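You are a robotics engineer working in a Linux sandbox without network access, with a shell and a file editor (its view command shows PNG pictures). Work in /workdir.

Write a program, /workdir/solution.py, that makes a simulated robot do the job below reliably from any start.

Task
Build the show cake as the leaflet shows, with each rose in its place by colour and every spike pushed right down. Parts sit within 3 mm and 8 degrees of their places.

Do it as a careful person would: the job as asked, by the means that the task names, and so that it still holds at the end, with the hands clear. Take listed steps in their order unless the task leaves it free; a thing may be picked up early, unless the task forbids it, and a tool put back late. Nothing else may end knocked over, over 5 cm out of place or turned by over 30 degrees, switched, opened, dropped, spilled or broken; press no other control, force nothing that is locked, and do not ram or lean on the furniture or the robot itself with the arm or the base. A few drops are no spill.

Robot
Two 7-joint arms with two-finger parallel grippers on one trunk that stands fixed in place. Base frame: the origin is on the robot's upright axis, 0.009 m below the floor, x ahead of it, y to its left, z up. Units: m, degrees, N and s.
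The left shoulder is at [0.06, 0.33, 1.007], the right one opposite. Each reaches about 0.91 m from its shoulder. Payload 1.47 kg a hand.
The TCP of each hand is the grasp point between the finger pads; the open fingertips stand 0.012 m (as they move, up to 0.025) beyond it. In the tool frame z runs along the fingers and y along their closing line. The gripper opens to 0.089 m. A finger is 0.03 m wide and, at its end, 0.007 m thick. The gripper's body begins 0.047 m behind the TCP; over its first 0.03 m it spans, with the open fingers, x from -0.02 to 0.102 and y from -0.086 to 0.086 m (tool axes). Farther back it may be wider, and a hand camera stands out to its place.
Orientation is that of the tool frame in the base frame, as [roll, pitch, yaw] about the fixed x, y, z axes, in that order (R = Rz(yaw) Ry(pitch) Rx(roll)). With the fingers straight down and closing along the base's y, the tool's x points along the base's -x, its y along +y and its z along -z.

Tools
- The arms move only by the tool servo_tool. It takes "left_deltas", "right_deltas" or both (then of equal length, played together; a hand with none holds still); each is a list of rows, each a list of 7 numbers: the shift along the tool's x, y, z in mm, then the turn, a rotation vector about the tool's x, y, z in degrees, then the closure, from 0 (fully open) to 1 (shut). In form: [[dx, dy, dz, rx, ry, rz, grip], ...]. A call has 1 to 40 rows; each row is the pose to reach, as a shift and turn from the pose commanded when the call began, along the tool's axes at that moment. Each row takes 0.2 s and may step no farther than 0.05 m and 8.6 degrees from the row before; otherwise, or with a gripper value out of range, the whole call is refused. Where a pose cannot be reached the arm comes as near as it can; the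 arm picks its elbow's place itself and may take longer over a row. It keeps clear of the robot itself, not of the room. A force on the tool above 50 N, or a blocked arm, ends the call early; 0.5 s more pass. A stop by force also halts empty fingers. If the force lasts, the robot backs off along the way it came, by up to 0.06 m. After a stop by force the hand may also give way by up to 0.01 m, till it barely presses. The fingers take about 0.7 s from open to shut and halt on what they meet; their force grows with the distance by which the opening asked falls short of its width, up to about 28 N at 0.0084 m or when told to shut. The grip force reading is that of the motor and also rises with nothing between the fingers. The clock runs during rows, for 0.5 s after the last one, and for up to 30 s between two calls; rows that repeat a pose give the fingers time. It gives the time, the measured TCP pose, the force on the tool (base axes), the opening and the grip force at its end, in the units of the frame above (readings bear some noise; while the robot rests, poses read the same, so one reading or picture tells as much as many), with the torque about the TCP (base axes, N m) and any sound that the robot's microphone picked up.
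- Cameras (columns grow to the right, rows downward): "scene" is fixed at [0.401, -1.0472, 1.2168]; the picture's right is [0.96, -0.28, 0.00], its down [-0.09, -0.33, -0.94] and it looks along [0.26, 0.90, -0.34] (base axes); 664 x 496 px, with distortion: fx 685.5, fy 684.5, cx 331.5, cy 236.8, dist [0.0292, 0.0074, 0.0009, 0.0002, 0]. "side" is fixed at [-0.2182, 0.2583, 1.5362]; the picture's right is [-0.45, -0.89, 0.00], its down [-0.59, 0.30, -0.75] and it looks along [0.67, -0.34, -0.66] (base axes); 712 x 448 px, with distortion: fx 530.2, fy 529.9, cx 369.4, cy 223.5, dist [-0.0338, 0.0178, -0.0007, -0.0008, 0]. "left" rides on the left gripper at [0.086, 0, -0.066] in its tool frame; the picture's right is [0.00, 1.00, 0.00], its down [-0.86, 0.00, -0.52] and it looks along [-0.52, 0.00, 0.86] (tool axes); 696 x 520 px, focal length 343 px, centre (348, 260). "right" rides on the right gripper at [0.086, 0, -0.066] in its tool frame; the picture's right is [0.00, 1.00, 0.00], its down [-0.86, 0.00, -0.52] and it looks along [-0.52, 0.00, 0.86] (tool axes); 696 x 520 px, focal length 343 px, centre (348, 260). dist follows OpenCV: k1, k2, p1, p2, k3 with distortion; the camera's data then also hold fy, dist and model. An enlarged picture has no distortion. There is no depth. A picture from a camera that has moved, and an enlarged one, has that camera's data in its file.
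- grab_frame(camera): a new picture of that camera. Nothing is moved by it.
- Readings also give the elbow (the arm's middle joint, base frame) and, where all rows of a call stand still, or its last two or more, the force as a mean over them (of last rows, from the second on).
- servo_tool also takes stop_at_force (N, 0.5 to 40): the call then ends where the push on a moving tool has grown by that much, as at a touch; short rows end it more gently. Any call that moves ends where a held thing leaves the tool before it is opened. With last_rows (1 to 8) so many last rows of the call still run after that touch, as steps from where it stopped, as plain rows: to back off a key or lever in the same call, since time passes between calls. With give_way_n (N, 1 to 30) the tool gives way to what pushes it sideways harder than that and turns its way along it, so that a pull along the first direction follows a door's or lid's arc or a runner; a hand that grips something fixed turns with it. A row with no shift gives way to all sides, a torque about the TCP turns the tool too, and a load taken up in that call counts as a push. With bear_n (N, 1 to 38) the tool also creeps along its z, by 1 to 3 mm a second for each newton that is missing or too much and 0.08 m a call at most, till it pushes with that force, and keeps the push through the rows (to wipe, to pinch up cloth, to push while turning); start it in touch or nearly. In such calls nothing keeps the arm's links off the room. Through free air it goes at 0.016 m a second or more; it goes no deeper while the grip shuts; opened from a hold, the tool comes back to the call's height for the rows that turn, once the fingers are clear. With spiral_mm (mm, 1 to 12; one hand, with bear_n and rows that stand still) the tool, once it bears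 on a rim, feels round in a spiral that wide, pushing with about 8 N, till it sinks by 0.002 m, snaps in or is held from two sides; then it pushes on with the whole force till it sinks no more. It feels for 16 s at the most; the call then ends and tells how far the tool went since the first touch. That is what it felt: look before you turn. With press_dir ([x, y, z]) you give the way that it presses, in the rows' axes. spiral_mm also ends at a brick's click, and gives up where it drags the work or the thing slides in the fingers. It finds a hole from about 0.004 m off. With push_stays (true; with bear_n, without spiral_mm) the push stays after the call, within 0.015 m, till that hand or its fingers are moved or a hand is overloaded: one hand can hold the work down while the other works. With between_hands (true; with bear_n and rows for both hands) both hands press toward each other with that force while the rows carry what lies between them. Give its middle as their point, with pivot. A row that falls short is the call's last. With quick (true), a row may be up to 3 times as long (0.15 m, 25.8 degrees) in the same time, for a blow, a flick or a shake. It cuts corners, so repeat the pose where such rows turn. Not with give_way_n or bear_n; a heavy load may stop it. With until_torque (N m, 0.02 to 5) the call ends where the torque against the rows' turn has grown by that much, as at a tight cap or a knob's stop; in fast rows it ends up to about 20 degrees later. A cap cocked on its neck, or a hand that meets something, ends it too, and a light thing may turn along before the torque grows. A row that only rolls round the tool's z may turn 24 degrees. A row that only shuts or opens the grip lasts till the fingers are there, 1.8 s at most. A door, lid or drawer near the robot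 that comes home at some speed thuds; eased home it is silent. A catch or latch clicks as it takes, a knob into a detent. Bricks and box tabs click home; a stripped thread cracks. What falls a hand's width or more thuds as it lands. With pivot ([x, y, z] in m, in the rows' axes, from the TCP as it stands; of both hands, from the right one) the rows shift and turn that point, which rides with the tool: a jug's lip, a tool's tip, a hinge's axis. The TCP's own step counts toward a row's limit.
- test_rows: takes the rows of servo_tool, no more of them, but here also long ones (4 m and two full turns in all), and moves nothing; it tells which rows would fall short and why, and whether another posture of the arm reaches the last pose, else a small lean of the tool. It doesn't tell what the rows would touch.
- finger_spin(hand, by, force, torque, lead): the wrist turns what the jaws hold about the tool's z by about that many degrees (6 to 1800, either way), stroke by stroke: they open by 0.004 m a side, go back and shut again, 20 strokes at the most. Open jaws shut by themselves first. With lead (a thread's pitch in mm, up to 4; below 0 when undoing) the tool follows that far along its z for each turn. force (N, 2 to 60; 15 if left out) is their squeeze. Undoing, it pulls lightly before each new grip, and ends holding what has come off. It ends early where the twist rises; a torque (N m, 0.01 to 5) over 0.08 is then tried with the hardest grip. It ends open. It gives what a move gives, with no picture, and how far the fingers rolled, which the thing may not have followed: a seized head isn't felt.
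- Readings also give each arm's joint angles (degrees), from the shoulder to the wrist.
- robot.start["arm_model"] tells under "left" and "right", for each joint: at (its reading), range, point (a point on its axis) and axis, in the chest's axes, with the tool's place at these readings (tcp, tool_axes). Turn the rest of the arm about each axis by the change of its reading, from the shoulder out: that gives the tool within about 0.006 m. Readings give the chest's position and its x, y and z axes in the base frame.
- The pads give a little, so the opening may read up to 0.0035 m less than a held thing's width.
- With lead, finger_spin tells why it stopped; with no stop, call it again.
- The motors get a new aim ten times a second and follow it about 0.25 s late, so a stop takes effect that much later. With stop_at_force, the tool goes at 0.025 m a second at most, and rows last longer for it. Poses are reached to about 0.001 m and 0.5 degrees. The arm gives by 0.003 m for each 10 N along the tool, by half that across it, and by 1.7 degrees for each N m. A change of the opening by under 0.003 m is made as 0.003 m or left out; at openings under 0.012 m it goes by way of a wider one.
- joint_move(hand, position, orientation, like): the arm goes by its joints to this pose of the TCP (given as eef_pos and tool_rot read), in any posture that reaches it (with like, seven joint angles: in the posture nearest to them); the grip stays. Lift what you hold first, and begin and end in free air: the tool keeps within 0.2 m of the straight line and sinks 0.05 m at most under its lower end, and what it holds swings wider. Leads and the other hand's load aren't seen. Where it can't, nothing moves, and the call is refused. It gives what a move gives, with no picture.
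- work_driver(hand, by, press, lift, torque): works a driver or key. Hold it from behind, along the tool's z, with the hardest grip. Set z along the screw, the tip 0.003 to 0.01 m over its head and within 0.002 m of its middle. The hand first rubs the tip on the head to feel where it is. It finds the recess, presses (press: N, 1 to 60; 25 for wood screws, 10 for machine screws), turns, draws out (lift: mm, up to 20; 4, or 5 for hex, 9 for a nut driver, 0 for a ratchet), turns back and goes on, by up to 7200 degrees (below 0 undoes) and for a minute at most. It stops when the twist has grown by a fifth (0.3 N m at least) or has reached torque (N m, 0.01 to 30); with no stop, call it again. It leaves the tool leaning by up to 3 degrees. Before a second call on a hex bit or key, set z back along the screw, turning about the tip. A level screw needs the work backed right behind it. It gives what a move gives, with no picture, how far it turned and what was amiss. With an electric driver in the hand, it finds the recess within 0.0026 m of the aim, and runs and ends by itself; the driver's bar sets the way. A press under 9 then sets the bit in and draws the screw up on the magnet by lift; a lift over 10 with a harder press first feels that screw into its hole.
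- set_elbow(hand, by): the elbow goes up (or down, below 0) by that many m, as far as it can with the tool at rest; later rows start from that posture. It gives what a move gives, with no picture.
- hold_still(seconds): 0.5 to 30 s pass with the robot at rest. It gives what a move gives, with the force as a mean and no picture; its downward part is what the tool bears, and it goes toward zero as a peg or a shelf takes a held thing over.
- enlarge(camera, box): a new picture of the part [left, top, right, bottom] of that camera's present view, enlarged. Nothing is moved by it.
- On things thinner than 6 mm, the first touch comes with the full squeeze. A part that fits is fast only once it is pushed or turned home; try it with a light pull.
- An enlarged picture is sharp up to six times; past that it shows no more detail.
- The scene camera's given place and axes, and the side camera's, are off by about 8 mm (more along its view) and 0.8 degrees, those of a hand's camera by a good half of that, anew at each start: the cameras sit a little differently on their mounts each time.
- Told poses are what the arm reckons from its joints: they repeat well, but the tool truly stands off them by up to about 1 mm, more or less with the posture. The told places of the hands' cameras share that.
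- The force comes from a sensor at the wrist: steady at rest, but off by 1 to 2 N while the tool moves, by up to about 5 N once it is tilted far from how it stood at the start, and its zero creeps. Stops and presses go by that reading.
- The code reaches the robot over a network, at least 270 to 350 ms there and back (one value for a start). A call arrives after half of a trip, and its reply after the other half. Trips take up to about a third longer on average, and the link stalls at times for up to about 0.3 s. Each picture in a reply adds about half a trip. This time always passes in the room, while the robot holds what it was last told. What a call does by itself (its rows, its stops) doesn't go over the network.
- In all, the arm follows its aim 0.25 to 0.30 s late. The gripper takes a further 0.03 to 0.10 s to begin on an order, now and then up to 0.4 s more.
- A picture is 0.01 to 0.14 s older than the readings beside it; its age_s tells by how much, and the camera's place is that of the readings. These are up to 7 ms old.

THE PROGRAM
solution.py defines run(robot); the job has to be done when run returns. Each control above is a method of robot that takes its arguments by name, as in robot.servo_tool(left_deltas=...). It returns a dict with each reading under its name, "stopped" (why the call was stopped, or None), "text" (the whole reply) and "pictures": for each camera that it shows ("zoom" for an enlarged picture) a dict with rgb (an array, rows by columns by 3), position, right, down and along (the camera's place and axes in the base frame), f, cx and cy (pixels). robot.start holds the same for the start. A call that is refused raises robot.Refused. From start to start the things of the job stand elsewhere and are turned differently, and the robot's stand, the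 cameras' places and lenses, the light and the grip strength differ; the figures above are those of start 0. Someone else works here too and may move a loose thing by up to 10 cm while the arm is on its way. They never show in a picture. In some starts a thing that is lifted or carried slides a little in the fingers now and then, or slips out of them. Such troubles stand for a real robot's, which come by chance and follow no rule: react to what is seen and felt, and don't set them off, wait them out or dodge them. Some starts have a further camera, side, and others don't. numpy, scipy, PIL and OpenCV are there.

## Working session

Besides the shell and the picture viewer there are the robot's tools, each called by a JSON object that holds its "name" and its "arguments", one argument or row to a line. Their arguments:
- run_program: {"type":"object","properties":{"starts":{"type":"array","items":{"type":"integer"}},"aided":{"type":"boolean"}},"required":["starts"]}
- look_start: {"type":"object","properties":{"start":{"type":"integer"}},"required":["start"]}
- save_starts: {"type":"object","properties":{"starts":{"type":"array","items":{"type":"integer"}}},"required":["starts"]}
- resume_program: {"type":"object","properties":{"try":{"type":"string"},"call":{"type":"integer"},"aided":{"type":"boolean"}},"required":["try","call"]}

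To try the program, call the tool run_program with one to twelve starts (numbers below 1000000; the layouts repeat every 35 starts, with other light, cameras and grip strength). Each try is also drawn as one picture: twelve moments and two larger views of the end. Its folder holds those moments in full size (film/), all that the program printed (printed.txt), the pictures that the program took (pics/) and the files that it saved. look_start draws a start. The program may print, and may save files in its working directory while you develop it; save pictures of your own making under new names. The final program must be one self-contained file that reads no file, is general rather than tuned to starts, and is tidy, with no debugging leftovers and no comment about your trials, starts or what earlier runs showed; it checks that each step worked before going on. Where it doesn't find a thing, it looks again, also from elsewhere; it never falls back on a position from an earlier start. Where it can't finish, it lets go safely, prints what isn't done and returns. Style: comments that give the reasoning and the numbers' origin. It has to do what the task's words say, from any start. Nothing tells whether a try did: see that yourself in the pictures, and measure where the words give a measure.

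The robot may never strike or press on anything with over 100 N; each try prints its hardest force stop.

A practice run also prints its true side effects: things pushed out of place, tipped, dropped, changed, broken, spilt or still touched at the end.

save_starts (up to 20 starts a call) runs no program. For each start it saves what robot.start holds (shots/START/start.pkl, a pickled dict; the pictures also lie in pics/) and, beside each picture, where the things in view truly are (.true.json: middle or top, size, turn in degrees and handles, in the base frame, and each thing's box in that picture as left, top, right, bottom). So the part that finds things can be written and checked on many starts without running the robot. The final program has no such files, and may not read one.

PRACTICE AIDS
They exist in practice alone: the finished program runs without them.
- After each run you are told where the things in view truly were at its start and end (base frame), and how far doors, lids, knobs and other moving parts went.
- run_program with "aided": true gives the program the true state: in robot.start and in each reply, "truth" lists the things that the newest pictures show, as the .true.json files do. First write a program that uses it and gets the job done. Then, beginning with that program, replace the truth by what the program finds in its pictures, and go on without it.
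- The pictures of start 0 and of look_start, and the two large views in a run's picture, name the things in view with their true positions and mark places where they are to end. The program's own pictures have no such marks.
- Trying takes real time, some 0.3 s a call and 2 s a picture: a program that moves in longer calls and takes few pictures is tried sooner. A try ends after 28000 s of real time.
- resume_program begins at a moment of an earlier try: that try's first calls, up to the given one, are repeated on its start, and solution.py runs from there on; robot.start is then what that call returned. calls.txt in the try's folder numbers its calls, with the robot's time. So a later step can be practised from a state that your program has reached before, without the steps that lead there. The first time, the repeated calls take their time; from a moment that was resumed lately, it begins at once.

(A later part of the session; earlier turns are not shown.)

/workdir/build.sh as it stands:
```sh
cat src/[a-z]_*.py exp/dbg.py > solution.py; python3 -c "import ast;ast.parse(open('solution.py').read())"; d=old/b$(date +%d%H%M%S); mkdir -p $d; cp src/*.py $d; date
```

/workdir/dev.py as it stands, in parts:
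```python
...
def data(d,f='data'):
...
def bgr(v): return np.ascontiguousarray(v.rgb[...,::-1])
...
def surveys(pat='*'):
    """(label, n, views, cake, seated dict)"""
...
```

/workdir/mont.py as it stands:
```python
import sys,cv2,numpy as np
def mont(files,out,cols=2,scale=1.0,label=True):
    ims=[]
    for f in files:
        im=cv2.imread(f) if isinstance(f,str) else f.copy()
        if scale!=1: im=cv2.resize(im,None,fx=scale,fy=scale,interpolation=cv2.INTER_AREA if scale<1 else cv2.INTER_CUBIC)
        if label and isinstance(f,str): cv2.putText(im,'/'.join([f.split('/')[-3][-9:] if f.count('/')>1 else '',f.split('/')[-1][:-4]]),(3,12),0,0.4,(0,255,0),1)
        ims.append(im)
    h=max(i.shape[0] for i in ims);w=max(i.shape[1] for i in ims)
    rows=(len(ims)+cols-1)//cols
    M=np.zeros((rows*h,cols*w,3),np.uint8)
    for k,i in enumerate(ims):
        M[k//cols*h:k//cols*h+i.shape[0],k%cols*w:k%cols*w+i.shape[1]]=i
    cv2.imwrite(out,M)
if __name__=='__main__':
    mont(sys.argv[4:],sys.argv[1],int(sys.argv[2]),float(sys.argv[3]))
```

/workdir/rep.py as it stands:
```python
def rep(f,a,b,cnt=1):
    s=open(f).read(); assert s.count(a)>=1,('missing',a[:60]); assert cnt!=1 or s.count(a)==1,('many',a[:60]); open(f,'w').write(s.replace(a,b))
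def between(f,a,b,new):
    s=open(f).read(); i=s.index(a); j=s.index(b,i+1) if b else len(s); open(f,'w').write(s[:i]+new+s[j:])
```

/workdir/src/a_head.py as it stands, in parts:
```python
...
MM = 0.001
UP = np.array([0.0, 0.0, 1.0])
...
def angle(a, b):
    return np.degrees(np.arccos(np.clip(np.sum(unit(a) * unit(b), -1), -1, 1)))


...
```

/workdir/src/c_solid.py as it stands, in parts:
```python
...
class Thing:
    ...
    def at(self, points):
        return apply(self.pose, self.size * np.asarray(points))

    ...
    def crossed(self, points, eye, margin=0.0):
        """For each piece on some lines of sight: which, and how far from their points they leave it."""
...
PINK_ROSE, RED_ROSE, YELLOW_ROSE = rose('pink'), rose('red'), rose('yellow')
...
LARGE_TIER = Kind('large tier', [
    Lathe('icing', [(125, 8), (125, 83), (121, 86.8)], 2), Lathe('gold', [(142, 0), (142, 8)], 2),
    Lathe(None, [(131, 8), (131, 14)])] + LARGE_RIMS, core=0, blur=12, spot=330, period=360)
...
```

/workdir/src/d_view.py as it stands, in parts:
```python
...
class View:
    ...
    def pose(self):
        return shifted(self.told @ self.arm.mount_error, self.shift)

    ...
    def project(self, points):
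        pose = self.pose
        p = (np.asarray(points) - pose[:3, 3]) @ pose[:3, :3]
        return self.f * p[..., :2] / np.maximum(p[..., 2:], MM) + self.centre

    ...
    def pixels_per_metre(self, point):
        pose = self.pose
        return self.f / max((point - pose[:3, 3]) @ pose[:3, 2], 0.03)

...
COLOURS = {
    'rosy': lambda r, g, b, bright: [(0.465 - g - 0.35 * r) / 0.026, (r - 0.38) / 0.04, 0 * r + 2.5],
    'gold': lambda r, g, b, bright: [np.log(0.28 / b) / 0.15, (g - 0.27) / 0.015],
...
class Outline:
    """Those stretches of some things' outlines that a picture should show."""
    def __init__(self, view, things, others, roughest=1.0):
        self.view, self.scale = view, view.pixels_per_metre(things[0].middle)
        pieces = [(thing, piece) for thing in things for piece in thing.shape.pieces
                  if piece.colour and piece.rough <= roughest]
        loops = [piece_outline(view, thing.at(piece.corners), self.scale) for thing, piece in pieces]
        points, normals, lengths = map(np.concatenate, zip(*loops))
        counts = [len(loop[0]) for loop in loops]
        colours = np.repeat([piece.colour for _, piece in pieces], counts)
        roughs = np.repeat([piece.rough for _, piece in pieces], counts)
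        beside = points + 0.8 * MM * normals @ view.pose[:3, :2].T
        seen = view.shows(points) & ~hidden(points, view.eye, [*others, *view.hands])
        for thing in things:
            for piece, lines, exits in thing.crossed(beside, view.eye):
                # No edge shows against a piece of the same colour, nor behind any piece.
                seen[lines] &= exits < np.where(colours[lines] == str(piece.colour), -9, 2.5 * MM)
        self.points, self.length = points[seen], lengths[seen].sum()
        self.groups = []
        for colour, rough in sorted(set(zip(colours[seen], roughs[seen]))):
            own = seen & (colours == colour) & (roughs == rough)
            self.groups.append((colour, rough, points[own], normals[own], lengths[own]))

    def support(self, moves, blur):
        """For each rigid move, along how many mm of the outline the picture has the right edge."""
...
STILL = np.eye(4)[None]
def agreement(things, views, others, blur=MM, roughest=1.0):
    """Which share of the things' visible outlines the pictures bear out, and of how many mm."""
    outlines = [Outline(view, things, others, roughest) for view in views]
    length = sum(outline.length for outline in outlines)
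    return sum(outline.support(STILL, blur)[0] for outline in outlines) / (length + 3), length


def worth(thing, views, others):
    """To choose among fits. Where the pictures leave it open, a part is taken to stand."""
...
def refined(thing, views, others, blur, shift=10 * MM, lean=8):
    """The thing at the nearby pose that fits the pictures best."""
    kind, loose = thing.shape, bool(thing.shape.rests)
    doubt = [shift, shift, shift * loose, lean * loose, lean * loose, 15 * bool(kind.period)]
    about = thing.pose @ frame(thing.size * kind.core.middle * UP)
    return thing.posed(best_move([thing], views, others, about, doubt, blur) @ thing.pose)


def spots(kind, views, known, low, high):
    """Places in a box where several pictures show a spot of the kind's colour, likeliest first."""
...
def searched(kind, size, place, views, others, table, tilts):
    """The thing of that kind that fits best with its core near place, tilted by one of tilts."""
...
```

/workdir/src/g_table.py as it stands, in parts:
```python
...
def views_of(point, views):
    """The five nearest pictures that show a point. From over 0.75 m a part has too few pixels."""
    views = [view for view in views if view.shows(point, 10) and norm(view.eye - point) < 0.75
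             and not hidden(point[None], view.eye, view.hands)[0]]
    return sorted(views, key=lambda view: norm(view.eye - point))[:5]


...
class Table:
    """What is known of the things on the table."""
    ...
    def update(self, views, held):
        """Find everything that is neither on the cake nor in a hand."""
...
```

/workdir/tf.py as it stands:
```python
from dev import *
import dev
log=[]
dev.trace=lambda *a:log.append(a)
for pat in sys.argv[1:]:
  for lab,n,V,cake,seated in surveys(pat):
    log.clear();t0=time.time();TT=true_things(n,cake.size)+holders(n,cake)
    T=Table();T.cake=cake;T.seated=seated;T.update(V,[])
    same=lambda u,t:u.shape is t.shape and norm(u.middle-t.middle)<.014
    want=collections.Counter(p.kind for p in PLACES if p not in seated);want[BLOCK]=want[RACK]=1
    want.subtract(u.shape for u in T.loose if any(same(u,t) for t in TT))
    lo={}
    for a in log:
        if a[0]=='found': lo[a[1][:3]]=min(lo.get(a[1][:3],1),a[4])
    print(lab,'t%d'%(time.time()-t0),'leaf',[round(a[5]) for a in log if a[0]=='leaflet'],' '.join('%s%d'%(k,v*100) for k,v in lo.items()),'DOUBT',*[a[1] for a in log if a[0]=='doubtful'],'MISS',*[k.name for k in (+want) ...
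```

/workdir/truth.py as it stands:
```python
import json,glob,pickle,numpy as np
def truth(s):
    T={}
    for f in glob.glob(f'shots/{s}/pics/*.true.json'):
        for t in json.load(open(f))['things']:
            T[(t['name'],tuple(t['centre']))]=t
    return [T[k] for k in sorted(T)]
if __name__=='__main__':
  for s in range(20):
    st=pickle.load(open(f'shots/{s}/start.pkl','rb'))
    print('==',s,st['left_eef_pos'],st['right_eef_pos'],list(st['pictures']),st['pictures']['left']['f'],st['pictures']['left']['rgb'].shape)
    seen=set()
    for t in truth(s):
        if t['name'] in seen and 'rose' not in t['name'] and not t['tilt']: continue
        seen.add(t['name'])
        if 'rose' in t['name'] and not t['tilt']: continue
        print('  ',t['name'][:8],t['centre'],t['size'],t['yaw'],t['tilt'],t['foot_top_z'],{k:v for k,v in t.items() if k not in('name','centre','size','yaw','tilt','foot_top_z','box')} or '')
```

```bash
cd /workdir && cat > t5.py <<'EOF'
from dev import *
import dev
for lab,n,V,cake,seated in itertools.islice(surveys('023_start86'),1,5):
    log=[];dev.trace=lambda *a:log.append(a)
    T=Table();T.cake=cake;T.seated=seated;T.update(V,[])
    print(lab,[' '.join(map(fmt,a)) for a in log if a[0] in('found','doubtful') and 'rose' in a[1]])
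EOF
timeout 550 python3 t5.py
```

```text
023_start86/d114 ['found red rose [0.509 -0.399 0.761] 7 0.73', 'found red rose [0.339 -0.205 0.747] 15 0.53', 'found pink rose [0.352 -0.275 0.747] 4 0.63', 'found yellow rose [0.350 -0.372 0.746] 2 0.80', 'doubtful pink rose [0.462 -0.178 0.742] 179']
023_start86/d270 ['doubtful pink rose [0.462 -0.177 0.743] 173']
023_start86/d304 []
023_start86/d346 []
```

```bash
cd /workdir && sed -i 's/(0.465 - g - 0.35 \* r) \/ 0.026/(0.482 - g - 0.4 * np.minimum(r, 0.55)) \/ 0.021/' src/d_view.py && cat > t5.py <<'EOF'
from dev import *
rows=[]
for f in ('d114','d304','d346'):
  D=data('runs/023_start86',f+'_survey');p=np.array([.462,-.177,.742]);V=views_of(p,D['views']);cake=D['cake']
  t=searched(PINK_ROSE,cake.size,p,V,[cake],cake.pose[2,3],PINK_ROSE.rests)
  print(f,t.middle,t.tilt,[round(agreement([t],V,[cake],b*MM)[0],2) for b in (1,2)])
  o=cake.pose[:3,3]
  print([(s.round(2)) for s in itertools.islice(spots(RED_ROSE,D['views'],[cake],o+(-.32,-.68,.006),o+(.4,.68,.055)),6)])
  row=[]
  for v in V:
    O=Outline(v,[t],[cake]);G=O.groups
    for g in G: O.groups=[g];print('  ',g[0],g[1],'%.2f/%d'%(O.support(STILL,2*MM)[0]/g[4].sum(),g[4].sum()),end='')
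    print()
    c=v.project(p);h=.03*v.pixels_per_metre(p);k=120/h
    im=cv2.warpAffine(bgr(v),np.float32([[k,0,120-c[0]*k],[0,k,120-c[1]*k]]),(240,240),flags=cv2.INTER_CUBIC)
    for g in G:
        for q in (v.project(g[2])-c)*k+120: cv2.circle(im,tuple(map(int,q)),2,(0,255,0) if g[0]=='green' else (255,255,255),-1)
    row.append(im)
  rows.append(np.hstack(row))
cv2.imwrite('v/a.jpg',np.vstack(rows))
EOF
timeout 550 python3 t5.py
```

```text
d114 [ 0.463 -0.177  0.743] 178.83070769018036 [np.float64(0.39), np.float64(0.4)]
[array([ 0.51, -0.4 ,  0.76]), array([ 0.33, -0.2 ,  0.75]), array([ 0.35, -0.28,  0.75]), array([ 0.46, -0.19,  0.73]), array([ 0.33, -0.26,  0.73]), array([ 0.36, -0.22,  0.78])]
   green 0.0015 0.61/63   rosy 0.0015 0.11/81
   green 0.0 0.88/5   green 0.0015 0.65/60   rosy 0.0015 0.22/78
   green 0.0 0.85/10   green 0.0015 0.57/58   rosy 0.0015 0.38/80
   green 0.0 0.61/7   green 0.0015 0.55/57   rosy 0.0015 0.22/78
   green 0.0 0.54/16   green 0.0015 0.43/55   rosy 0.0015 0.35/79
d304 [ 0.462 -0.177  0.745] 149.2798433268774 [np.float64(0.34), np.float64(0.35)]
[array([ 0.47, -0.17,  0.73]), array([0.65, 0.12, 0.74]), array([0.38, 0.35, 0.74]), array([0.41, 0.34, 0.78]), array([0.36, 0.34, 0.73]), array([0.4 , 0.37, 0.76])]
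   green 0.0 0.88/7   green 0.0015 0.81/48   rosy 0.0015 0.09/62
   green 0.0 0.79/5   green 0.0015 0.77/61   rosy 0.0015 -0.06/79
   green 0.0 0.33/32   green 0.0015 0.62/53   rosy 0.0015 0.23/85
   green 0.0 0.25/34   green 0.0015 0.64/44   rosy 0.0015 0.32/73
   green 0.0 -0.02/20   green 0.0015 0.54/52   rosy 0.0015 0.11/80
d346 [ 0.462 -0.177  0.742] 171.34995782840573 [np.float64(0.36), np.float64(0.38)]
[array([ 0.62, -0.43,  0.73]), array([ 0.47, -0.17,  0.73]), array([ 0.62, -0.41,  0.73]), array([ 0.62, -0.46,  0.73]), array([ 0.63, -0.37,  0.73]), array([ 0.62, -0.34,  0.74])]
   green 0.0015 0.73/65   rosy 0.0015 -0.03/83
   green 0.0 0.85/5   green 0.0015 0.66/66   rosy 0.0015 0.29/84
   green 0.0015 0.57/64   rosy 0.0015 0.09/82
   green 0.0 0.68/14   green 0.0015 0.54/52   rosy 0.0015 0.38/77
   green 0.0 0.53/10   green 0.0015 0.45/55   rosy 0.0015 0.29/77
```

View /workdir/v/a.jpg

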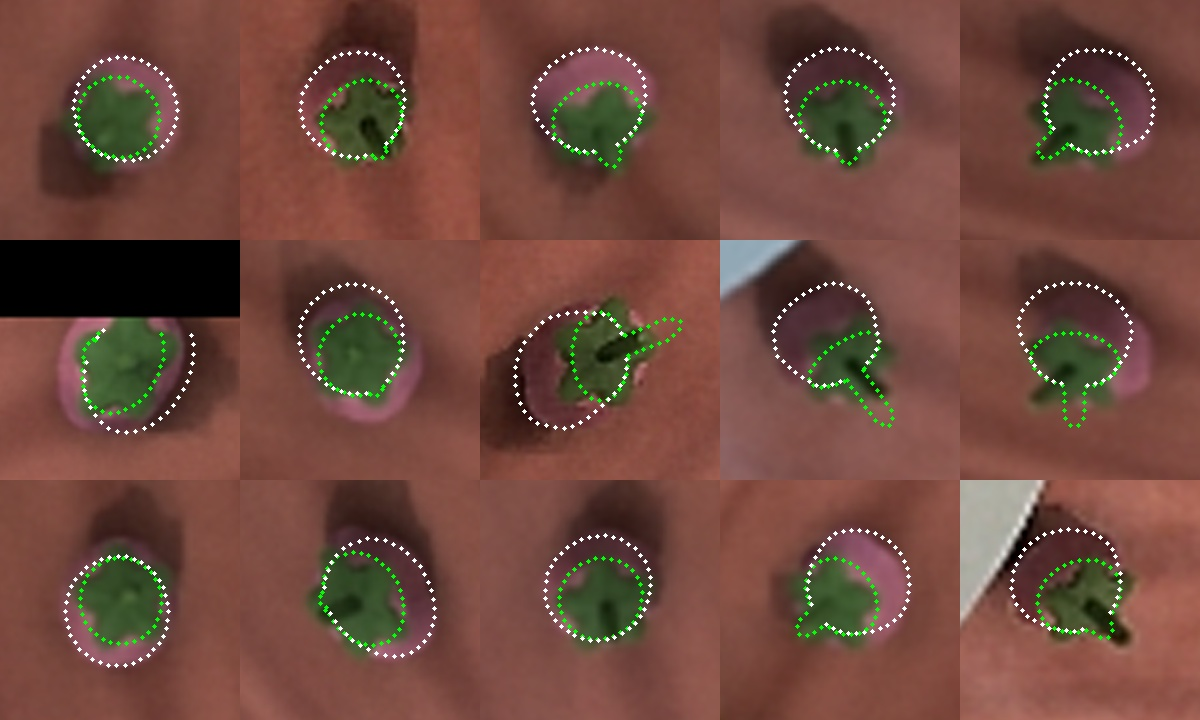

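```bash
cd /workdir && cat > e1.py <<'EOF'
from rep import *
f='src/d_view.py'
rep(f,"""        beside = points + 0.8 * MM * normals @ view.pose[:3, :2].T
""","""        outward = normals @ view.pose[:3, :2].T
        beside, within = points + 0.8 * MM * outward, points - 2 * roughs[:, None] * outward
""")
rep(f,"""            for piece, lines, exits in thing.crossed(beside, view.eye):
                # No edge shows against a piece of the same colour, nor behind any piece.
                seen[lines] &= exits < np.where(colours[lines] == str(piece.colour), -9, 2.5 * MM)
""","""            # No edge shows against a piece of the same colour, nor behind any piece.
            for piece, lines, exits in thing.crossed(beside, view.eye):
                seen[lines] &= exits < np.where(colours[lines] == str(piece.colour), -9, 2.5 * MM)
            # Nor does one whose own colour is covered right next to it, as by a rose's calyx.
            for piece, lines, exits in thing.crossed(within, view.eye) if roughs.any() else ():
                seen[lines] &= (exits < 5 * MM) | (colours[lines] == str(piece.colour))
""")
EOF
python3 e1.py; timeout 300 python3 t5.py | grep -v "^\["; (python3 tf.py '023_*' '016_*' > v/tf1.txt 2>&1 &) ; timeout 520 python3 tf.py '017_*' > v/tf2.txt 2>&1; cat v/tf1.txt v/tf2.txt | cut -c1-200
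```

```text
d114 [ 0.463 -0.177  0.742] 179.18467083331612 [np.float64(0.49), np.float64(0.51)]
   green 0.0015 0.61/63   rosy 0.0015 0.40/44
   green 0.0 0.82/7   green 0.0015 0.63/58   rosy 0.0015 0.44/51
   green 0.0 0.86/10   green 0.0015 0.54/58   rosy 0.0015 0.51/61
   green 0.0 0.60/9   green 0.0015 0.54/57   rosy 0.0015 0.41/53
   green 0.0 0.60/16   green 0.0015 0.40/53   rosy 0.0015 0.48/62
d304 [ 0.463 -0.177  0.745] 160.61246453519087 [np.float64(0.47), np.float64(0.48)]
   green 0.0015 0.80/54   rosy 0.0015 0.32/44
   green 0.0015 0.75/65   rosy 0.0015 0.19/44
   green 0.0 0.40/20   green 0.0015 0.69/58   rosy 0.0015 0.32/72
   green 0.0 0.25/27   green 0.0015 0.63/48   rosy 0.0015 0.49/52
   green 0.0 0.17/18   green 0.0015 0.53/54   rosy 0.0015 0.31/54
d346 [ 0.462 -0.177  0.742] 172.13601746884515 [np.float64(0.49), np.float64(0.52)]
   green 0.0015 0.74/65   rosy 0.0015 0.35/41
   green 0.0 0.83/5   green 0.0015 0.64/68   rosy 0.0015 0.45/57
   green 0.0015 0.57/64   rosy 0.0015 0.36/43
   green 0.0 0.68/14   green 0.0015 0.53/52   rosy 0.0015 0.51/63
   green 0.0 0.60/10   green 0.0015 0.44/55   rosy 0.0015 0.42/60
023_start70/d071 t13 leaf [43] sma71 can63 pin82 red88 pil75 hea82 yel93 DOUBT MISS EXTRA
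023_start71/d073 t11 leaf [20] sma73 can68 red92 pin86 pil83 hea83 yel92 DOUBT MISS EXTRA
023_start81/d075 t13 leaf [37] sma77 can73 pin83 red80 pil80 hea90 yel95 DOUBT MISS EXTRA
023_start81/d121 t18 leaf [33] sma77 can75 pin78 red78 pil85 hea93 yel86 DOUBT MISS yellow rose EXTRA ('yellow rose', array([ 0.458, -0.297,  0.746]))
023_start82/d076 t18 leaf [39] sma84 can59 red91 pin69 pil84 hea75 yel98 DOUBT MISS EXTRA
023_start83/d074 t17 leaf [59] sma69 can66 pin84 red89 pil78 hea93 yel96 DOUBT MISS EXTRA
023_start84/d072 t18 leaf [68] sma75 can68 red73 pin75 pil85 hea95 yel85 DOUBT MISS EXTRA
023_start85/d071 t20 leaf [22] sma78 can68 red78 pin73 pil83 hea94 yel78 DOUBT MISS EXTRA
023_start85/d204 t13 leaf [79] sma80 can64 red73 pil88 hea96 yel79 DOUBT MISS red rose EXTRA ('red rose', array([ 0.488, -0.261,  0.739]))
023_start86/d071 t19 leaf [50] sma76 can58 pin81 red89 pil81 hea76 yel89 DOUBT MISS EXTRA
023_start86/d114 t25 leaf [41] sma76 can59 red81 pin51 pil82 hea82 yel91 DOUBT MISS pink rose EXTRA ('pink rose', array([ 0.463, -0.177,  0.742]))
023_start86/d270 t13 leaf [81] sma75 can62 pin50 pil86 hea79 DOUBT MISS pink rose EXTRA ('pink rose', array([ 0.463, -0.177,  0.744]))
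023_start86/d304 t41 leaf [57] sma72 can65 pil77 hea69 DOUBT pink rose MISS pink rose EXTRA ('pink rose', array([ 0.463, -0.177,  0.745]))
023_start86/d346 t19 leaf [59] sma72 can55 pin51 pil74 hea67 DOUBT MISS pink rose EXTRA ('pink rose', array([ 0.462, -0.177,  0.742]))
023_start86/d380 t15 leaf [71] sma76 can50 pin51 pil81 hea79 DOUBT MISS pink rose EXTRA ('pink rose', array([ 0.463, -0.176,  0.742]))
023_start86/d414 t15 leaf [47] sma77 can60 pin50 pil84 hea82 DOUBT MISS pink rose EXTRA ('pink rose', array([ 0.462, -0.177,  0.743]))
023_start86/d448 t27 leaf [68] sma76 can57 pil85 hea75 DOUBT pink rose MISS pink rose EXTRA ('pink rose', array([ 0.463, -0.177,  0.744]))
023_start86/d482 t33 leaf [58] sma73 can62 pil80 hea66 DOUBT pink rose MISS pink rose EXTRA ('pink rose', array([ 0.463, -0.178,  0.744]))
023_start86/d516 t13 leaf [37] sma71 can54 pin50 pil75 hea63 DOUBT MISS pink rose EXTRA ('pink rose', array([ 0.462, -0.178,  0.743]))
023_start86/d558 t27 leaf [47] sma73 can62 pin50 pil80 hea78 DOUBT MISS pink rose EXTRA ('pink rose', array([ 0.462, -0.177,  0.745]))
023_start86/d592 t13 leaf [47] sma77 can61 pin52 pil88 hea81 DOUBT MISS pink rose EXTRA ('pink rose', array([ 0.463, -0.176,  0.743]))
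023_start87/d077 t19 leaf [42] sma69 can66 red69 pin67 pil83 hea87 yel75 DOUBT MISS EXTRA
023_start88/d071 t20 leaf [49] sma76 can65 pin88 red94 pil78 hea78 yel97 DOUBT MISS EXTRA
016_start35/d071 t14 leaf [63] sma72 can68 pin78 red85 pil76 hea86 yel95 DOUBT MISS EXTRA
016_start35/d397 t7 leaf [92] sma71 can69 hea91 DOUBT MISS EXTRA
016_start36/d075 t16 leaf [34] sma76 can61 red86 pin88 pil81 hea90 yel97 DOUBT MISS EXTRA
016_start37/d072 t17 leaf [66] sma59 can65 red68 pin88 pil75 hea91 yel98 DOUBT MISS EXTRA
017_start44/d071 t14 leaf [20] sma72 can70 red59 pin73 pil83 hea78 yel87 DOUBT MISS EXTRA
017_start44/d473 t454 leaf [44] can71 hea78 DOUBT MISS small tier EXTRA
017_start44/d507 t37 leaf [258] sma76 can72 hea77 DOUBT MISS small tier EXTRA ('small tier', array([0.579, 0.022, 0.936]))
```

```bash
cd /workdir && pkill -f tf.py; cat > t4.py <<'EOF'
from dev import *
n=0;S=collections.defaultdict(list)
for d in sorted(sum((glob.glob('runs/'+p) for p in sys.argv[1:]),[])):
  for f in sorted(glob.glob(d+'/d*_inspect.pkl')):
    if int(os.path.basename(f).split('_')[0][1:])>330: continue
    D=data(d,os.path.basename(f)[:-4]);t=D['things'][0];k=t.shape
    if 'rose' not in k.name: continue
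    V,O=D['views'],D['others'];h=[o for o in O if o.shape is LARGE_TIER][0].pose[2,3]
    u=max([refined(t,V,O,k.blur),searched(k,t.size,t.at(k.core.middle*UP),V,O,h,k.rests)],key=lambda x:worth(x,V,O))
    a=angle(u.pose[:3,2],t.pose[:3,2]);s=agreement([u],V,O)[0];n+=1
    S[int(round(u.tilt/45))].append(round(s,2))
    if a>14: print(f[5:],k.name,'%d>%d'%(t.tilt,u.tilt),'a%d'%a,'%.2f'%s,flush=True)
print(n,{k:(len(v),np.percentile(v,[0,10,50]).round(2)) for k,v in S.items()})
EOF
(timeout 560 python3 t4.py '016_*' '023_start8[1-4]' > v/tf1.txt 2>&1 &) ; timeout 560 python3 t4.py '017_*' '023_start8[5-8]' > v/tf2.txt 2>&1; sleep 10; cat v/tf1.txt v/tf2.txt | cut -c1-300
```

```text
016_start37/d150_inspect.pkl pink rose 60>1 a59 0.90
75 {0: (51, array([0.75, 0.8 , 0.86])), 1: (19, array([0.79, 0.8 , 0.85])), 4: (2, array([0.71, 0.72, 0.74])), 2: (2, array([0.78, 0.78, 0.8 ])), 3: (1, array([0.79, 0.79, 0.79]))}
023_start85/d169_inspect.pkl red rose 153>90 a63 0.82
023_start86/d311_inspect.pkl pink rose 9>62 a68 0.03
79 {1: (16, array([0.03, 0.76, 0.81])), 0: (52, array([0.74, 0.77, 0.86])), 4: (1, array([0.8, 0.8, 0.8])), 2: (8, array([0.78, 0.79, 0.83])), 3: (2, array([0.76, 0.77, 0.81]))}
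```

```bash
cd /workdir && sh build.sh
```

```text
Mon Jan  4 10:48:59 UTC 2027
```

{"name": "run_program", "arguments": {
  "starts": [86,1172,1056,1086,1128,1126,1094,1099]
}}

```text
start 86: the program ran to its end; ended at 1405 s after 688 calls; force stops 0; side effects: none; picture: runs/028_start86/film.png
truly, at the start (base frame, m): large cake tier middle [0.566, -0.013, 0.768], turned -101.0 degrees; cake pillar middle [0.663, 0.301, 0.779], turned -83.0 degrees; cake pillar middle [0.669, 0.254, 0.779], turned -83.0 degrees; cake pillar middle [0.674, 0.208, 0.779], turned -83.0 degrees; cake pillar middle [0.68, 0.161, 0.779], turned -83.0 degrees; pink rose middle [0.353, -0.275, 0.746], turned -143.0 degrees; red rose middle [0.337, -0.203, 0.746], turned -30.0 degrees; yellow rose middle [0.351, -0.371, 0.746], turned 119.0 degrees; red rose middle [0.508, -0.399, 0.759], turned 124.0 degrees; pink rose middle [0.514, -0.215, 0.746], turned 127.0 degrees; small cake tier middle [0.486, 0.328, 0.77], turned -48.0 degrees; cake candle middle [0.553, -0.297, 0.78], turned -86.0 degrees; cake candle middle [0.556, -0.344, 0.78], turned -86.0 degrees; cake candle middle [0.56, -0.391, 0.78], turned -86.0 degrees; cake candle middle [0.563, -0.437, 0.78], turned -86.0 degrees; heart topper middle [0.658, 0.347, 0.774], turned -83.0 degrees
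truly, at the end (base frame, m): large cake tier middle [0.566, -0.013, 0.768], turned -102.0 degrees; cake pillar middle [0.515, -0.047, 0.829], turned -84.0 degrees; cake pillar middle [0.532, 0.039, 0.829], turned -85.0 degrees; cake pillar middle [0.6, -0.064, 0.829], turned -125.0 degrees; cake pillar middle [0.618, 0.021, 0.829], turned -104.0 degrees; pink rose middle [0.502, -0.085, 0.809], turned -147.0 degrees; red rose middle [0.494, 0.051, 0.809], turned 22.0 degrees; yellow rose middle [0.472, 0.006, 0.809], turned -146.0 degrees; red rose middle [0.475, -0.043, 0.809], turned -157.0 degrees; pink rose middle [0.536, 0.078, 0.809], turned 156.0 degrees; small cake tier middle [0.567, -0.013, 0.908], turned -102.0 degrees; cake candle middle [0.56, -0.046, 0.949], turned 132.0 degrees; cake candle middle [0.6, -0.02, 0.95], turned -7.0 degrees; cake candle middle [0.534, -0.007, 0.949], turned -6.0 degrees; cake candle middle [0.574, 0.019, 0.949], turned -169.0 degrees; heart topper middle [0.567, -0.013, 0.967], turned -101.0 degrees
Setback: the pink rose has been moved.
The cake is built.

start 1172: the program ran to its end; ended at 1608 s after 749 calls; force stops 0; side effects: none; picture: runs/028_start1172/film.png
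truly, at the start (base frame, m): large cake tier middle [0.503, -0.261, 0.765], turned -104.0 degrees; cake pillar middle [0.654, 0.081, 0.777], turned -97.0 degrees; cake pillar middle [0.648, 0.03, 0.777], turned -97.0 degrees; cake pillar middle [0.641, -0.021, 0.777], turned -97.0 degrees; cake pillar middle [0.635, -0.072, 0.777], turned -97.0 degrees; pink rose middle [0.268, -0.587, 0.732], turned -36.0 degrees; red rose middle [0.318, -0.402, 0.731], turned 71.0 degrees; yellow rose middle [0.275, -0.633, 0.731], turned -124.0 degrees; red rose middle [0.455, -0.612, 0.755], turned 130.0 degrees; pink rose middle [0.444, -0.552, 0.755], turned -160.0 degrees; small cake tier middle [0.458, 0.061, 0.768], turned 100.0 degrees; cake candle middle [0.492, -0.496, 0.778], turned -80.0 degrees; cake candle middle [0.501, -0.546, 0.778], turned -80.0 degrees; cake candle middle [0.511, -0.597, 0.778], turned -80.0 degrees; cake candle middle [0.52, -0.647, 0.778], turned -80.0 degrees; heart topper middle [0.66, 0.132, 0.772], turned -97.0 degrees
truly, at the end (base frame, m): large cake tier middle [0.504, -0.261, 0.765], turned -104.0 degrees; cake pillar middle [0.47, -0.203, 0.832], turned -100.0 degrees; cake pillar middle [0.562, -0.226, 0.832], turned -62.0 degrees; cake pillar middle [0.539, -0.319, 0.832], turned -171.0 degrees; cake pillar middle [0.446, -0.296, 0.832], turned -171.0 degrees; pink rose middle [0.476, -0.16, 0.81], turned 128.0 degrees; red rose middle [0.429, -0.189, 0.81], turned 135.0 degrees; yellow rose middle [0.403, -0.236, 0.81], turned 31.0 degrees; red rose middle [0.404, -0.29, 0.81], turned 135.0 degrees; pink rose middle [0.432, -0.337, 0.81], turned -154.0 degrees; small cake tier middle [0.504, -0.26, 0.919], turned 76.0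 degrees; cake candle middle [0.54, -0.269, 0.963], turned -73.0 degrees; cake candle middle [0.496, -0.296, 0.964], turned -152.0 degrees; cake candle middle [0.514, -0.225, 0.963], turned 35.0 degrees; cake candle middle [0.469, -0.251, 0.963], turned 144.0 degrees; heart topper middle [0.505, -0.26, 0.983], turned -102.0 degrees
Setback: no hand can take the part for rose 3 (yellow rose).
The cake is built.

start 1056: the program ran to its end; ended at 1437 s after 654 calls; force stops 0; side effects: none; picture: runs/028_start1056/film.png
truly, at the start (base frame, m): large cake tier middle [0.514, -0.063, 0.765], turned -77.0 degrees; cake pillar middle [0.633, 0.319, 0.777], turned -46.0 degrees; cake pillar middle [0.668, 0.283, 0.777], turned -46.0 degrees; cake pillar middle [0.703, 0.247, 0.777], turned -46.0 degrees; cake pillar middle [0.738, 0.211, 0.777], turned -46.0 degrees; pink rose middle [0.633, -0.334, 0.755], turned -106.0 degrees; red rose middle [0.601, -0.262, 0.742], turned 55.0 degrees; yellow rose middle [0.48, -0.407, 0.742], turned -52.0 degrees; red rose middle [0.679, -0.379, 0.755], turned 104.0 degrees; pink rose middle [0.714, -0.244, 0.755], turned -88.0 degrees; small cake tier middle [0.412, 0.335, 0.768], turned 139.0 degrees; cake candle middle [0.761, -0.292, 0.778], turned -106.0 degrees; cake candle middle [0.748, -0.341, 0.778], turned -106.0 degrees; cake candle middle [0.734, -0.389, 0.778], turned -106.0 degrees; cake candle middle [0.72, -0.437, 0.778], turned -106.0 degrees; heart topper middle [0.599, 0.355, 0.771], turned -46.0 degrees
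truly, at the end (base frame, m): large cake tier middle [0.514, -0.063, 0.765], turned -77.0 degrees; cake pillar middle [0.458, -0.028, 0.831], turned -74.0 degrees; cake pillar middle [0.57, -0.098, 0.831], turned -93.0 degrees; cake pillar middle [0.55, -0.007, 0.831], turned -93.0 degrees; cake pillar middle [0.479, -0.119, 0.831], turned -113.0 degrees; pink rose middle [0.445, 0.012, 0.809], turned -24.0 degrees; red rose middle [0.439, -0.132, 0.809], turned 58.0 degrees; yellow rose middle [0.414, -0.085, 0.809], turned 27.0 degrees; red rose middle [0.417, -0.033, 0.809], turned 108.0 degrees; pink rose middle [0.483, -0.16, 0.809], turned -26.0 degrees; small cake tier middle [0.514, -0.063, 0.915], turned 103.0 degrees; cake candle middle [0.549, -0.054, 0.96], turned 38.0 degrees; cake candle middle [0.522, -0.097, 0.959], turned -32.0 degrees; cake candle middle [0.479, -0.071, 0.959], turned -104.0 degrees; cake candle middle [0.506, -0.027, 0.959], turned 177.0 degrees; heart topper middle [0.514, -0.063, 0.978], turned -76.0 degrees
Setback: the small tier stands proud.
The cake is built.

start 1086: the program ran to its end; ended at 1310 s after 622 calls; force stops 0; side effects: none; picture: runs/028_start1086/film.png
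truly, at the start (base frame, m): large cake tier middle [0.567, 0.112, 0.777], turned -87.0 degrees; cake pillar middle [0.539, 0.476, 0.788], turned -57.0 degrees; cake pillar middle [0.564, 0.436, 0.788], turned -57.0 degrees; cake pillar middle [0.59, 0.397, 0.788], turned -57.0 degrees; cake pillar middle [0.615, 0.358, 0.788], turned -57.0 degrees; pink rose middle [0.591, -0.165, 0.768], turned -82.0 degrees; red rose middle [0.457, -0.136, 0.756], turned -164.0 degrees; yellow rose middle [0.536, -0.317, 0.756], turned 77.0 degrees; red rose middle [0.647, -0.186, 0.768], turned 128.0 degrees; pink rose middle [0.639, -0.13, 0.768], turned -162.0 degrees; small cake tier middle [0.401, 0.42, 0.78], turned 96.0 degrees; cake candle middle [0.685, -0.081, 0.79], turned -82.0 degrees; cake candle middle [0.692, -0.128, 0.79], turned -82.0 degrees; cake candle middle [0.698, -0.174, 0.79], turned -82.0 degrees; cake candle middle [0.704, -0.22, 0.79], turned -82.0 degrees; heart topper middle [0.514, 0.515, 0.783], turned -57.0 degrees
truly, at the end (base frame, m): large cake tier middle [0.567, 0.112, 0.777], turned -87.0 degrees; cake pillar middle [0.526, 0.066, 0.839], turned -145.0 degrees; cake pillar middle [0.608, 0.158, 0.839], turned -73.0 degrees; cake pillar middle [0.613, 0.071, 0.839], turned -116.0 degrees; cake pillar middle [0.521, 0.153, 0.839], turned -65.0 degrees; pink rose middle [0.516, 0.192, 0.818], turned -100.0 degrees; red rose middle [0.483, 0.156, 0.818], turned -131.0 degrees; yellow rose middle [0.472, 0.107, 0.818], turned 159.0 degrees; red rose middle [0.488, 0.06, 0.818], turned 132.0 degrees; pink rose middle [0.524, 0.027, 0.818], turned -132.0 degrees; small cake tier middle [0.567, 0.112, 0.917], turned 93.0 degrees; cake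 candle middle [0.6, 0.113, 0.958], turned -70.0 degrees; cake candle middle [0.565, 0.145, 0.958], turned -159.0 degrees; cake candle middle [0.569, 0.079, 0.959], turned 29.0 degrees; cake candle middle [0.534, 0.11, 0.958], turned -50.0 degrees; heart topper middle [0.566, 0.112, 0.976], turned -87.0 degrees
The cake is built.

start 1128: the program ran to its end; ended at 1487 s after 705 calls; force stops 0; side effects: none; picture: runs/028_start1128/film.png
truly, at the start (base frame, m): large cake tier middle [0.581, -0.031, 0.779], turned -67.0 degrees; cake pillar middle [0.528, 0.336, 0.79], turned -93.0 degrees; cake pillar middle [0.525, 0.287, 0.79], turned -93.0 degrees; cake pillar middle [0.523, 0.238, 0.79], turned -93.0 degrees; cake pillar middle [0.52, 0.189, 0.79], turned -93.0 degrees; pink rose middle [0.56, -0.325, 0.769], turned -75.0 degrees; red rose middle [0.545, -0.268, 0.769], turned -5.0 degrees; yellow rose middle [0.628, -0.444, 0.757], turned 102.0 degrees; red rose middle [0.671, -0.443, 0.747], turned -79.0 degrees; pink rose middle [0.719, -0.265, 0.757], turned -2.0 degrees; small cake tier middle [0.371, 0.26, 0.782], turned -75.0 degrees; cake candle middle [0.647, -0.226, 0.792], turned -75.0 degrees; cake candle middle [0.66, -0.273, 0.792], turned -75.0 degrees; cake candle middle [0.672, -0.32, 0.792], turned -75.0 degrees; cake candle middle [0.685, -0.368, 0.792], turned -75.0 degrees; heart topper middle [0.531, 0.385, 0.785], turned -93.0 degrees
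truly, at the end (base frame, m): large cake tier middle [0.581, -0.032, 0.779], turned -67.0 degrees; cake pillar middle [0.521, -0.007, 0.843], turned -161.0 degrees; cake pillar middle [0.557, -0.091, 0.843], turned -172.0 degrees; cake pillar middle [0.606, 0.028, 0.843], turned -100.0 degrees; cake pillar middle [0.641, -0.056, 0.843], turned -135.0 degrees; pink rose middle [0.569, -0.13, 0.822], turned -41.0 degrees; red rose middle [0.521, -0.111, 0.822], turned 30.0 degrees; yellow rose middle [0.489, -0.071, 0.822], turned 120.0 degrees; red rose middle [0.482, -0.019, 0.822], turned -22.0 degrees; pink rose middle [0.501, 0.029, 0.822], turned -151.0 degrees; small cake tier middle [0.581, -0.031, 0.925], turned -67.0 degrees; cake candle middle [0.613, -0.018, 0.968], turned -50.0 degrees; cake candle middle [0.594, -0.064, 0.968], turned -151.0 degrees; cake candle middle [0.567, 0.001, 0.968], turned -112.0 degrees; cake candle middle [0.55, -0.045, 0.968], turned -41.0 degrees; heart topper middle [0.581, -0.031, 0.987], turned -67.0 degrees
Setback: the pink rose has been moved.
The cake is built.

start 1126: the program ran to its end; ended at 1391 s after 661 calls; force stops 0; side effects: none; picture: runs/028_start1126/film.png
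truly, at the start (base frame, m): large cake tier middle [0.514, -0.063, 0.765], turned -77.0 degrees; cake pillar middle [0.633, 0.319, 0.777], turned -46.0 degrees; cake pillar middle [0.668, 0.283, 0.777], turned -46.0 degrees; cake pillar middle [0.703, 0.247, 0.777], turned -46.0 degrees; cake pillar middle [0.738, 0.211, 0.777], turned -46.0 degrees; pink rose middle [0.633, -0.334, 0.755], turned -106.0 degrees; red rose middle [0.601, -0.262, 0.742], turned 55.0 degrees; yellow rose middle [0.48, -0.407, 0.742], turned -52.0 degrees; red rose middle [0.679, -0.379, 0.755], turned 104.0 degrees; pink rose middle [0.714, -0.244, 0.755], turned -88.0 degrees; small cake tier middle [0.412, 0.335, 0.768], turned 139.0 degrees; cake candle middle [0.761, -0.292, 0.778], turned -106.0 degrees; cake candle middle [0.748, -0.341, 0.778], turned -106.0 degrees; cake candle middle [0.734, -0.389, 0.778], turned -106.0 degrees; cake candle middle [0.72, -0.437, 0.778], turned -106.0 degrees; heart topper middle [0.599, 0.355, 0.771], turned -46.0 degrees
truly, at the end (base frame, m): large cake tier middle [0.514, -0.063, 0.765], turned -77.0 degrees; cake pillar middle [0.458, -0.027, 0.831], turned -123.0 degrees; cake pillar middle [0.57, -0.098, 0.831], turned -84.0 degrees; cake pillar middle [0.549, -0.007, 0.831], turned -43.0 degrees; cake pillar middle [0.479, -0.119, 0.831], turned -84.0 degrees; pink rose middle [0.445, 0.012, 0.809], turned -25.0 degrees; red rose middle [0.439, -0.132, 0.809], turned 98.0 degrees; yellow rose middle [0.414, -0.085, 0.809], turned -49.0 degrees; red rose middle [0.417, -0.033, 0.809], turned -172.0 degrees; pink rose middle [0.484, -0.161, 0.809], turned -126.0 degrees; small cake tier middle [0.514, -0.062, 0.915], turned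 103.0 degrees; cake candle middle [0.549, -0.054, 0.959], turned 37.0 degrees; cake candle middle [0.523, -0.098, 0.959], turned 5.0 degrees; cake candle middle [0.479, -0.07, 0.959], turned -23.0 degrees; cake candle middle [0.506, -0.027, 0.958], turned -33.0 degrees; heart topper middle [0.515, -0.063, 0.978], turned -77.0 degrees
The cake is built.

start 1094: the program ran to its end; ended at 1444 s after 691 calls; force stops 0; side effects: none; picture: runs/028_start1094/film.png
truly, at the start (base frame, m): large cake tier middle [0.579, 0.021, 0.778], turned -85.0 degrees; cake pillar middle [0.661, 0.403, 0.79], turned -98.0 degrees; cake pillar middle [0.653, 0.351, 0.79], turned -98.0 degrees; cake pillar middle [0.646, 0.3, 0.79], turned -98.0 degrees; cake pillar middle [0.638, 0.248, 0.79], turned -98.0 degrees; pink rose middle [0.443, -0.299, 0.744], turned 66.0 degrees; red rose middle [0.391, -0.133, 0.754], turned -8.0 degrees; yellow rose middle [0.504, -0.517, 0.744], turned -170.0 degrees; red rose middle [0.557, -0.328, 0.768], turned 119.0 degrees; pink rose middle [0.559, -0.265, 0.768], turned -171.0 degrees; small cake tier middle [0.446, 0.322, 0.781], turned -134.0 degrees; cake candle middle [0.618, -0.22, 0.792], turned -91.0 degrees; cake candle middle [0.617, -0.272, 0.792], turned -91.0 degrees; cake candle middle [0.616, -0.324, 0.792], turned -91.0 degrees; cake candle middle [0.615, -0.376, 0.792], turned -91.0 degrees; heart topper middle [0.668, 0.455, 0.785], turned -98.0 degrees
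truly, at the end (base frame, m): large cake tier middle [0.579, 0.021, 0.778], turned -85.0 degrees; cake pillar middle [0.525, 0.066, 0.847], turned -163.0 degrees; cake pillar middle [0.534, -0.031, 0.847], turned -134.0 degrees; cake pillar middle [0.623, 0.075, 0.847], turned -103.0 degrees; cake pillar middle [0.631, -0.023, 0.847], turned -133.0 degrees; pink rose middle [0.518, 0.109, 0.824], turned 22.0 degrees; red rose middle [0.482, 0.067, 0.824], turned -50.0 degrees; yellow rose middle [0.472, 0.012, 0.824], turned -160.0 degrees; red rose middle [0.491, -0.04, 0.824], turned 124.0 degrees; pink rose middle [0.534, -0.076, 0.824], turned -166.0 degrees; small cake tier middle [0.578, 0.022, 0.935], turned -175.0 degrees; cake candle middle [0.615, 0.026, 0.98], turned 81.0 degrees; cake candle middle [0.581, -0.015, 0.98], turned 105.0 degrees; cake candle middle [0.575, 0.061, 0.98], turned 63.0 degrees; cake candle middle [0.615, -0.376, 0.792], turned -91.0 degrees; heart topper middle [0.578, 0.022, 1.0], turned -85.0 degrees
Setback: the small tier has left the left hand.
Setback: the right arm finds no way out.
Setback: the right arm finds no way out.
Setback: the right arm finds no way out.
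Setback: the right arm finds no way out.
Setback: the right arm finds no way out.
Setback: the right arm finds no way out.
Setback: the right arm finds no way out.
Setback: the right arm finds no way out.
Setback: the right arm finds no way out.
Setback: the right arm finds no way out.
Setback: the right arm finds no way out.
Setback: the right arm finds no way out.
Not done: candle 3, candle 4

start 1099: the program ran to its end; ended at 1366 s after 634 calls; force stops 0; side effects: none; picture: runs/028_start1099/film.png
truly, at the start (base frame, m): large cake tier middle [0.521, -0.016, 0.768], turned -82.0 degrees; cake pillar middle [0.666, 0.394, 0.78], turned -83.0 degrees; cake pillar middle [0.672, 0.342, 0.78], turned -83.0 degrees; cake pillar middle [0.678, 0.289, 0.78], turned -83.0 degrees; cake pillar middle [0.684, 0.237, 0.78], turned -83.0 degrees; pink rose middle [0.41, -0.361, 0.733], turned 106.0 degrees; red rose middle [0.39, -0.227, 0.733], turned 60.0 degrees; yellow rose middle [0.451, -0.415, 0.733], turned -175.0 degrees; red rose middle [0.659, -0.339, 0.757], turned 127.0 degrees; pink rose middle [0.651, -0.277, 0.757], turned -163.0 degrees; small cake tier middle [0.413, 0.271, 0.77], turned 127.0 degrees; cake candle middle [0.704, -0.223, 0.781], turned -83.0 degrees; cake candle middle [0.71, -0.275, 0.781], turned -83.0 degrees; cake candle middle [0.717, -0.327, 0.781], turned -83.0 degrees; cake candle middle [0.723, -0.379, 0.781], turned -83.0 degrees; heart topper middle [0.66, 0.446, 0.774], turned -83.0 degrees
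truly, at the end (base frame, m): large cake tier middle [0.521, -0.016, 0.768], turned -82.0 degrees; cake pillar middle [0.466, 0.026, 0.836], turned -87.0 degrees; cake pillar middle [0.48, -0.071, 0.836], turned -166.0 degrees; cake pillar middle [0.563, 0.04, 0.836], turned -135.0 degrees; cake pillar middle [0.576, -0.058, 0.836], turned -135.0 degrees; pink rose middle [0.456, 0.069, 0.814], turned -135.0 degrees; red rose middle [0.422, 0.024, 0.814], turned 111.0 degrees; yellow rose middle [0.415, -0.03, 0.814], turned -97.0 degrees; red rose middle [0.437, -0.081, 0.814], turned -165.0 degrees; pink rose middle [0.481, -0.115, 0.814], turned -117.0 degrees; small cake tier middle [0.521, -0.015, 0.924], turned 98.0 degrees; cake candle middle [0.559, -0.01, 0.97], turned -27.0 degrees; cake candle middle [0.516, 0.022, 0.97], turned -14.0 degrees; cake candle middle [0.484, -0.02, 0.97], turned -16.0 degrees; cake candle middle [0.526, -0.052, 0.97], turned -155.0 degrees; heart topper middle [0.521, -0.015, 0.99], turned -82.0 degrees
The cake is built.
```

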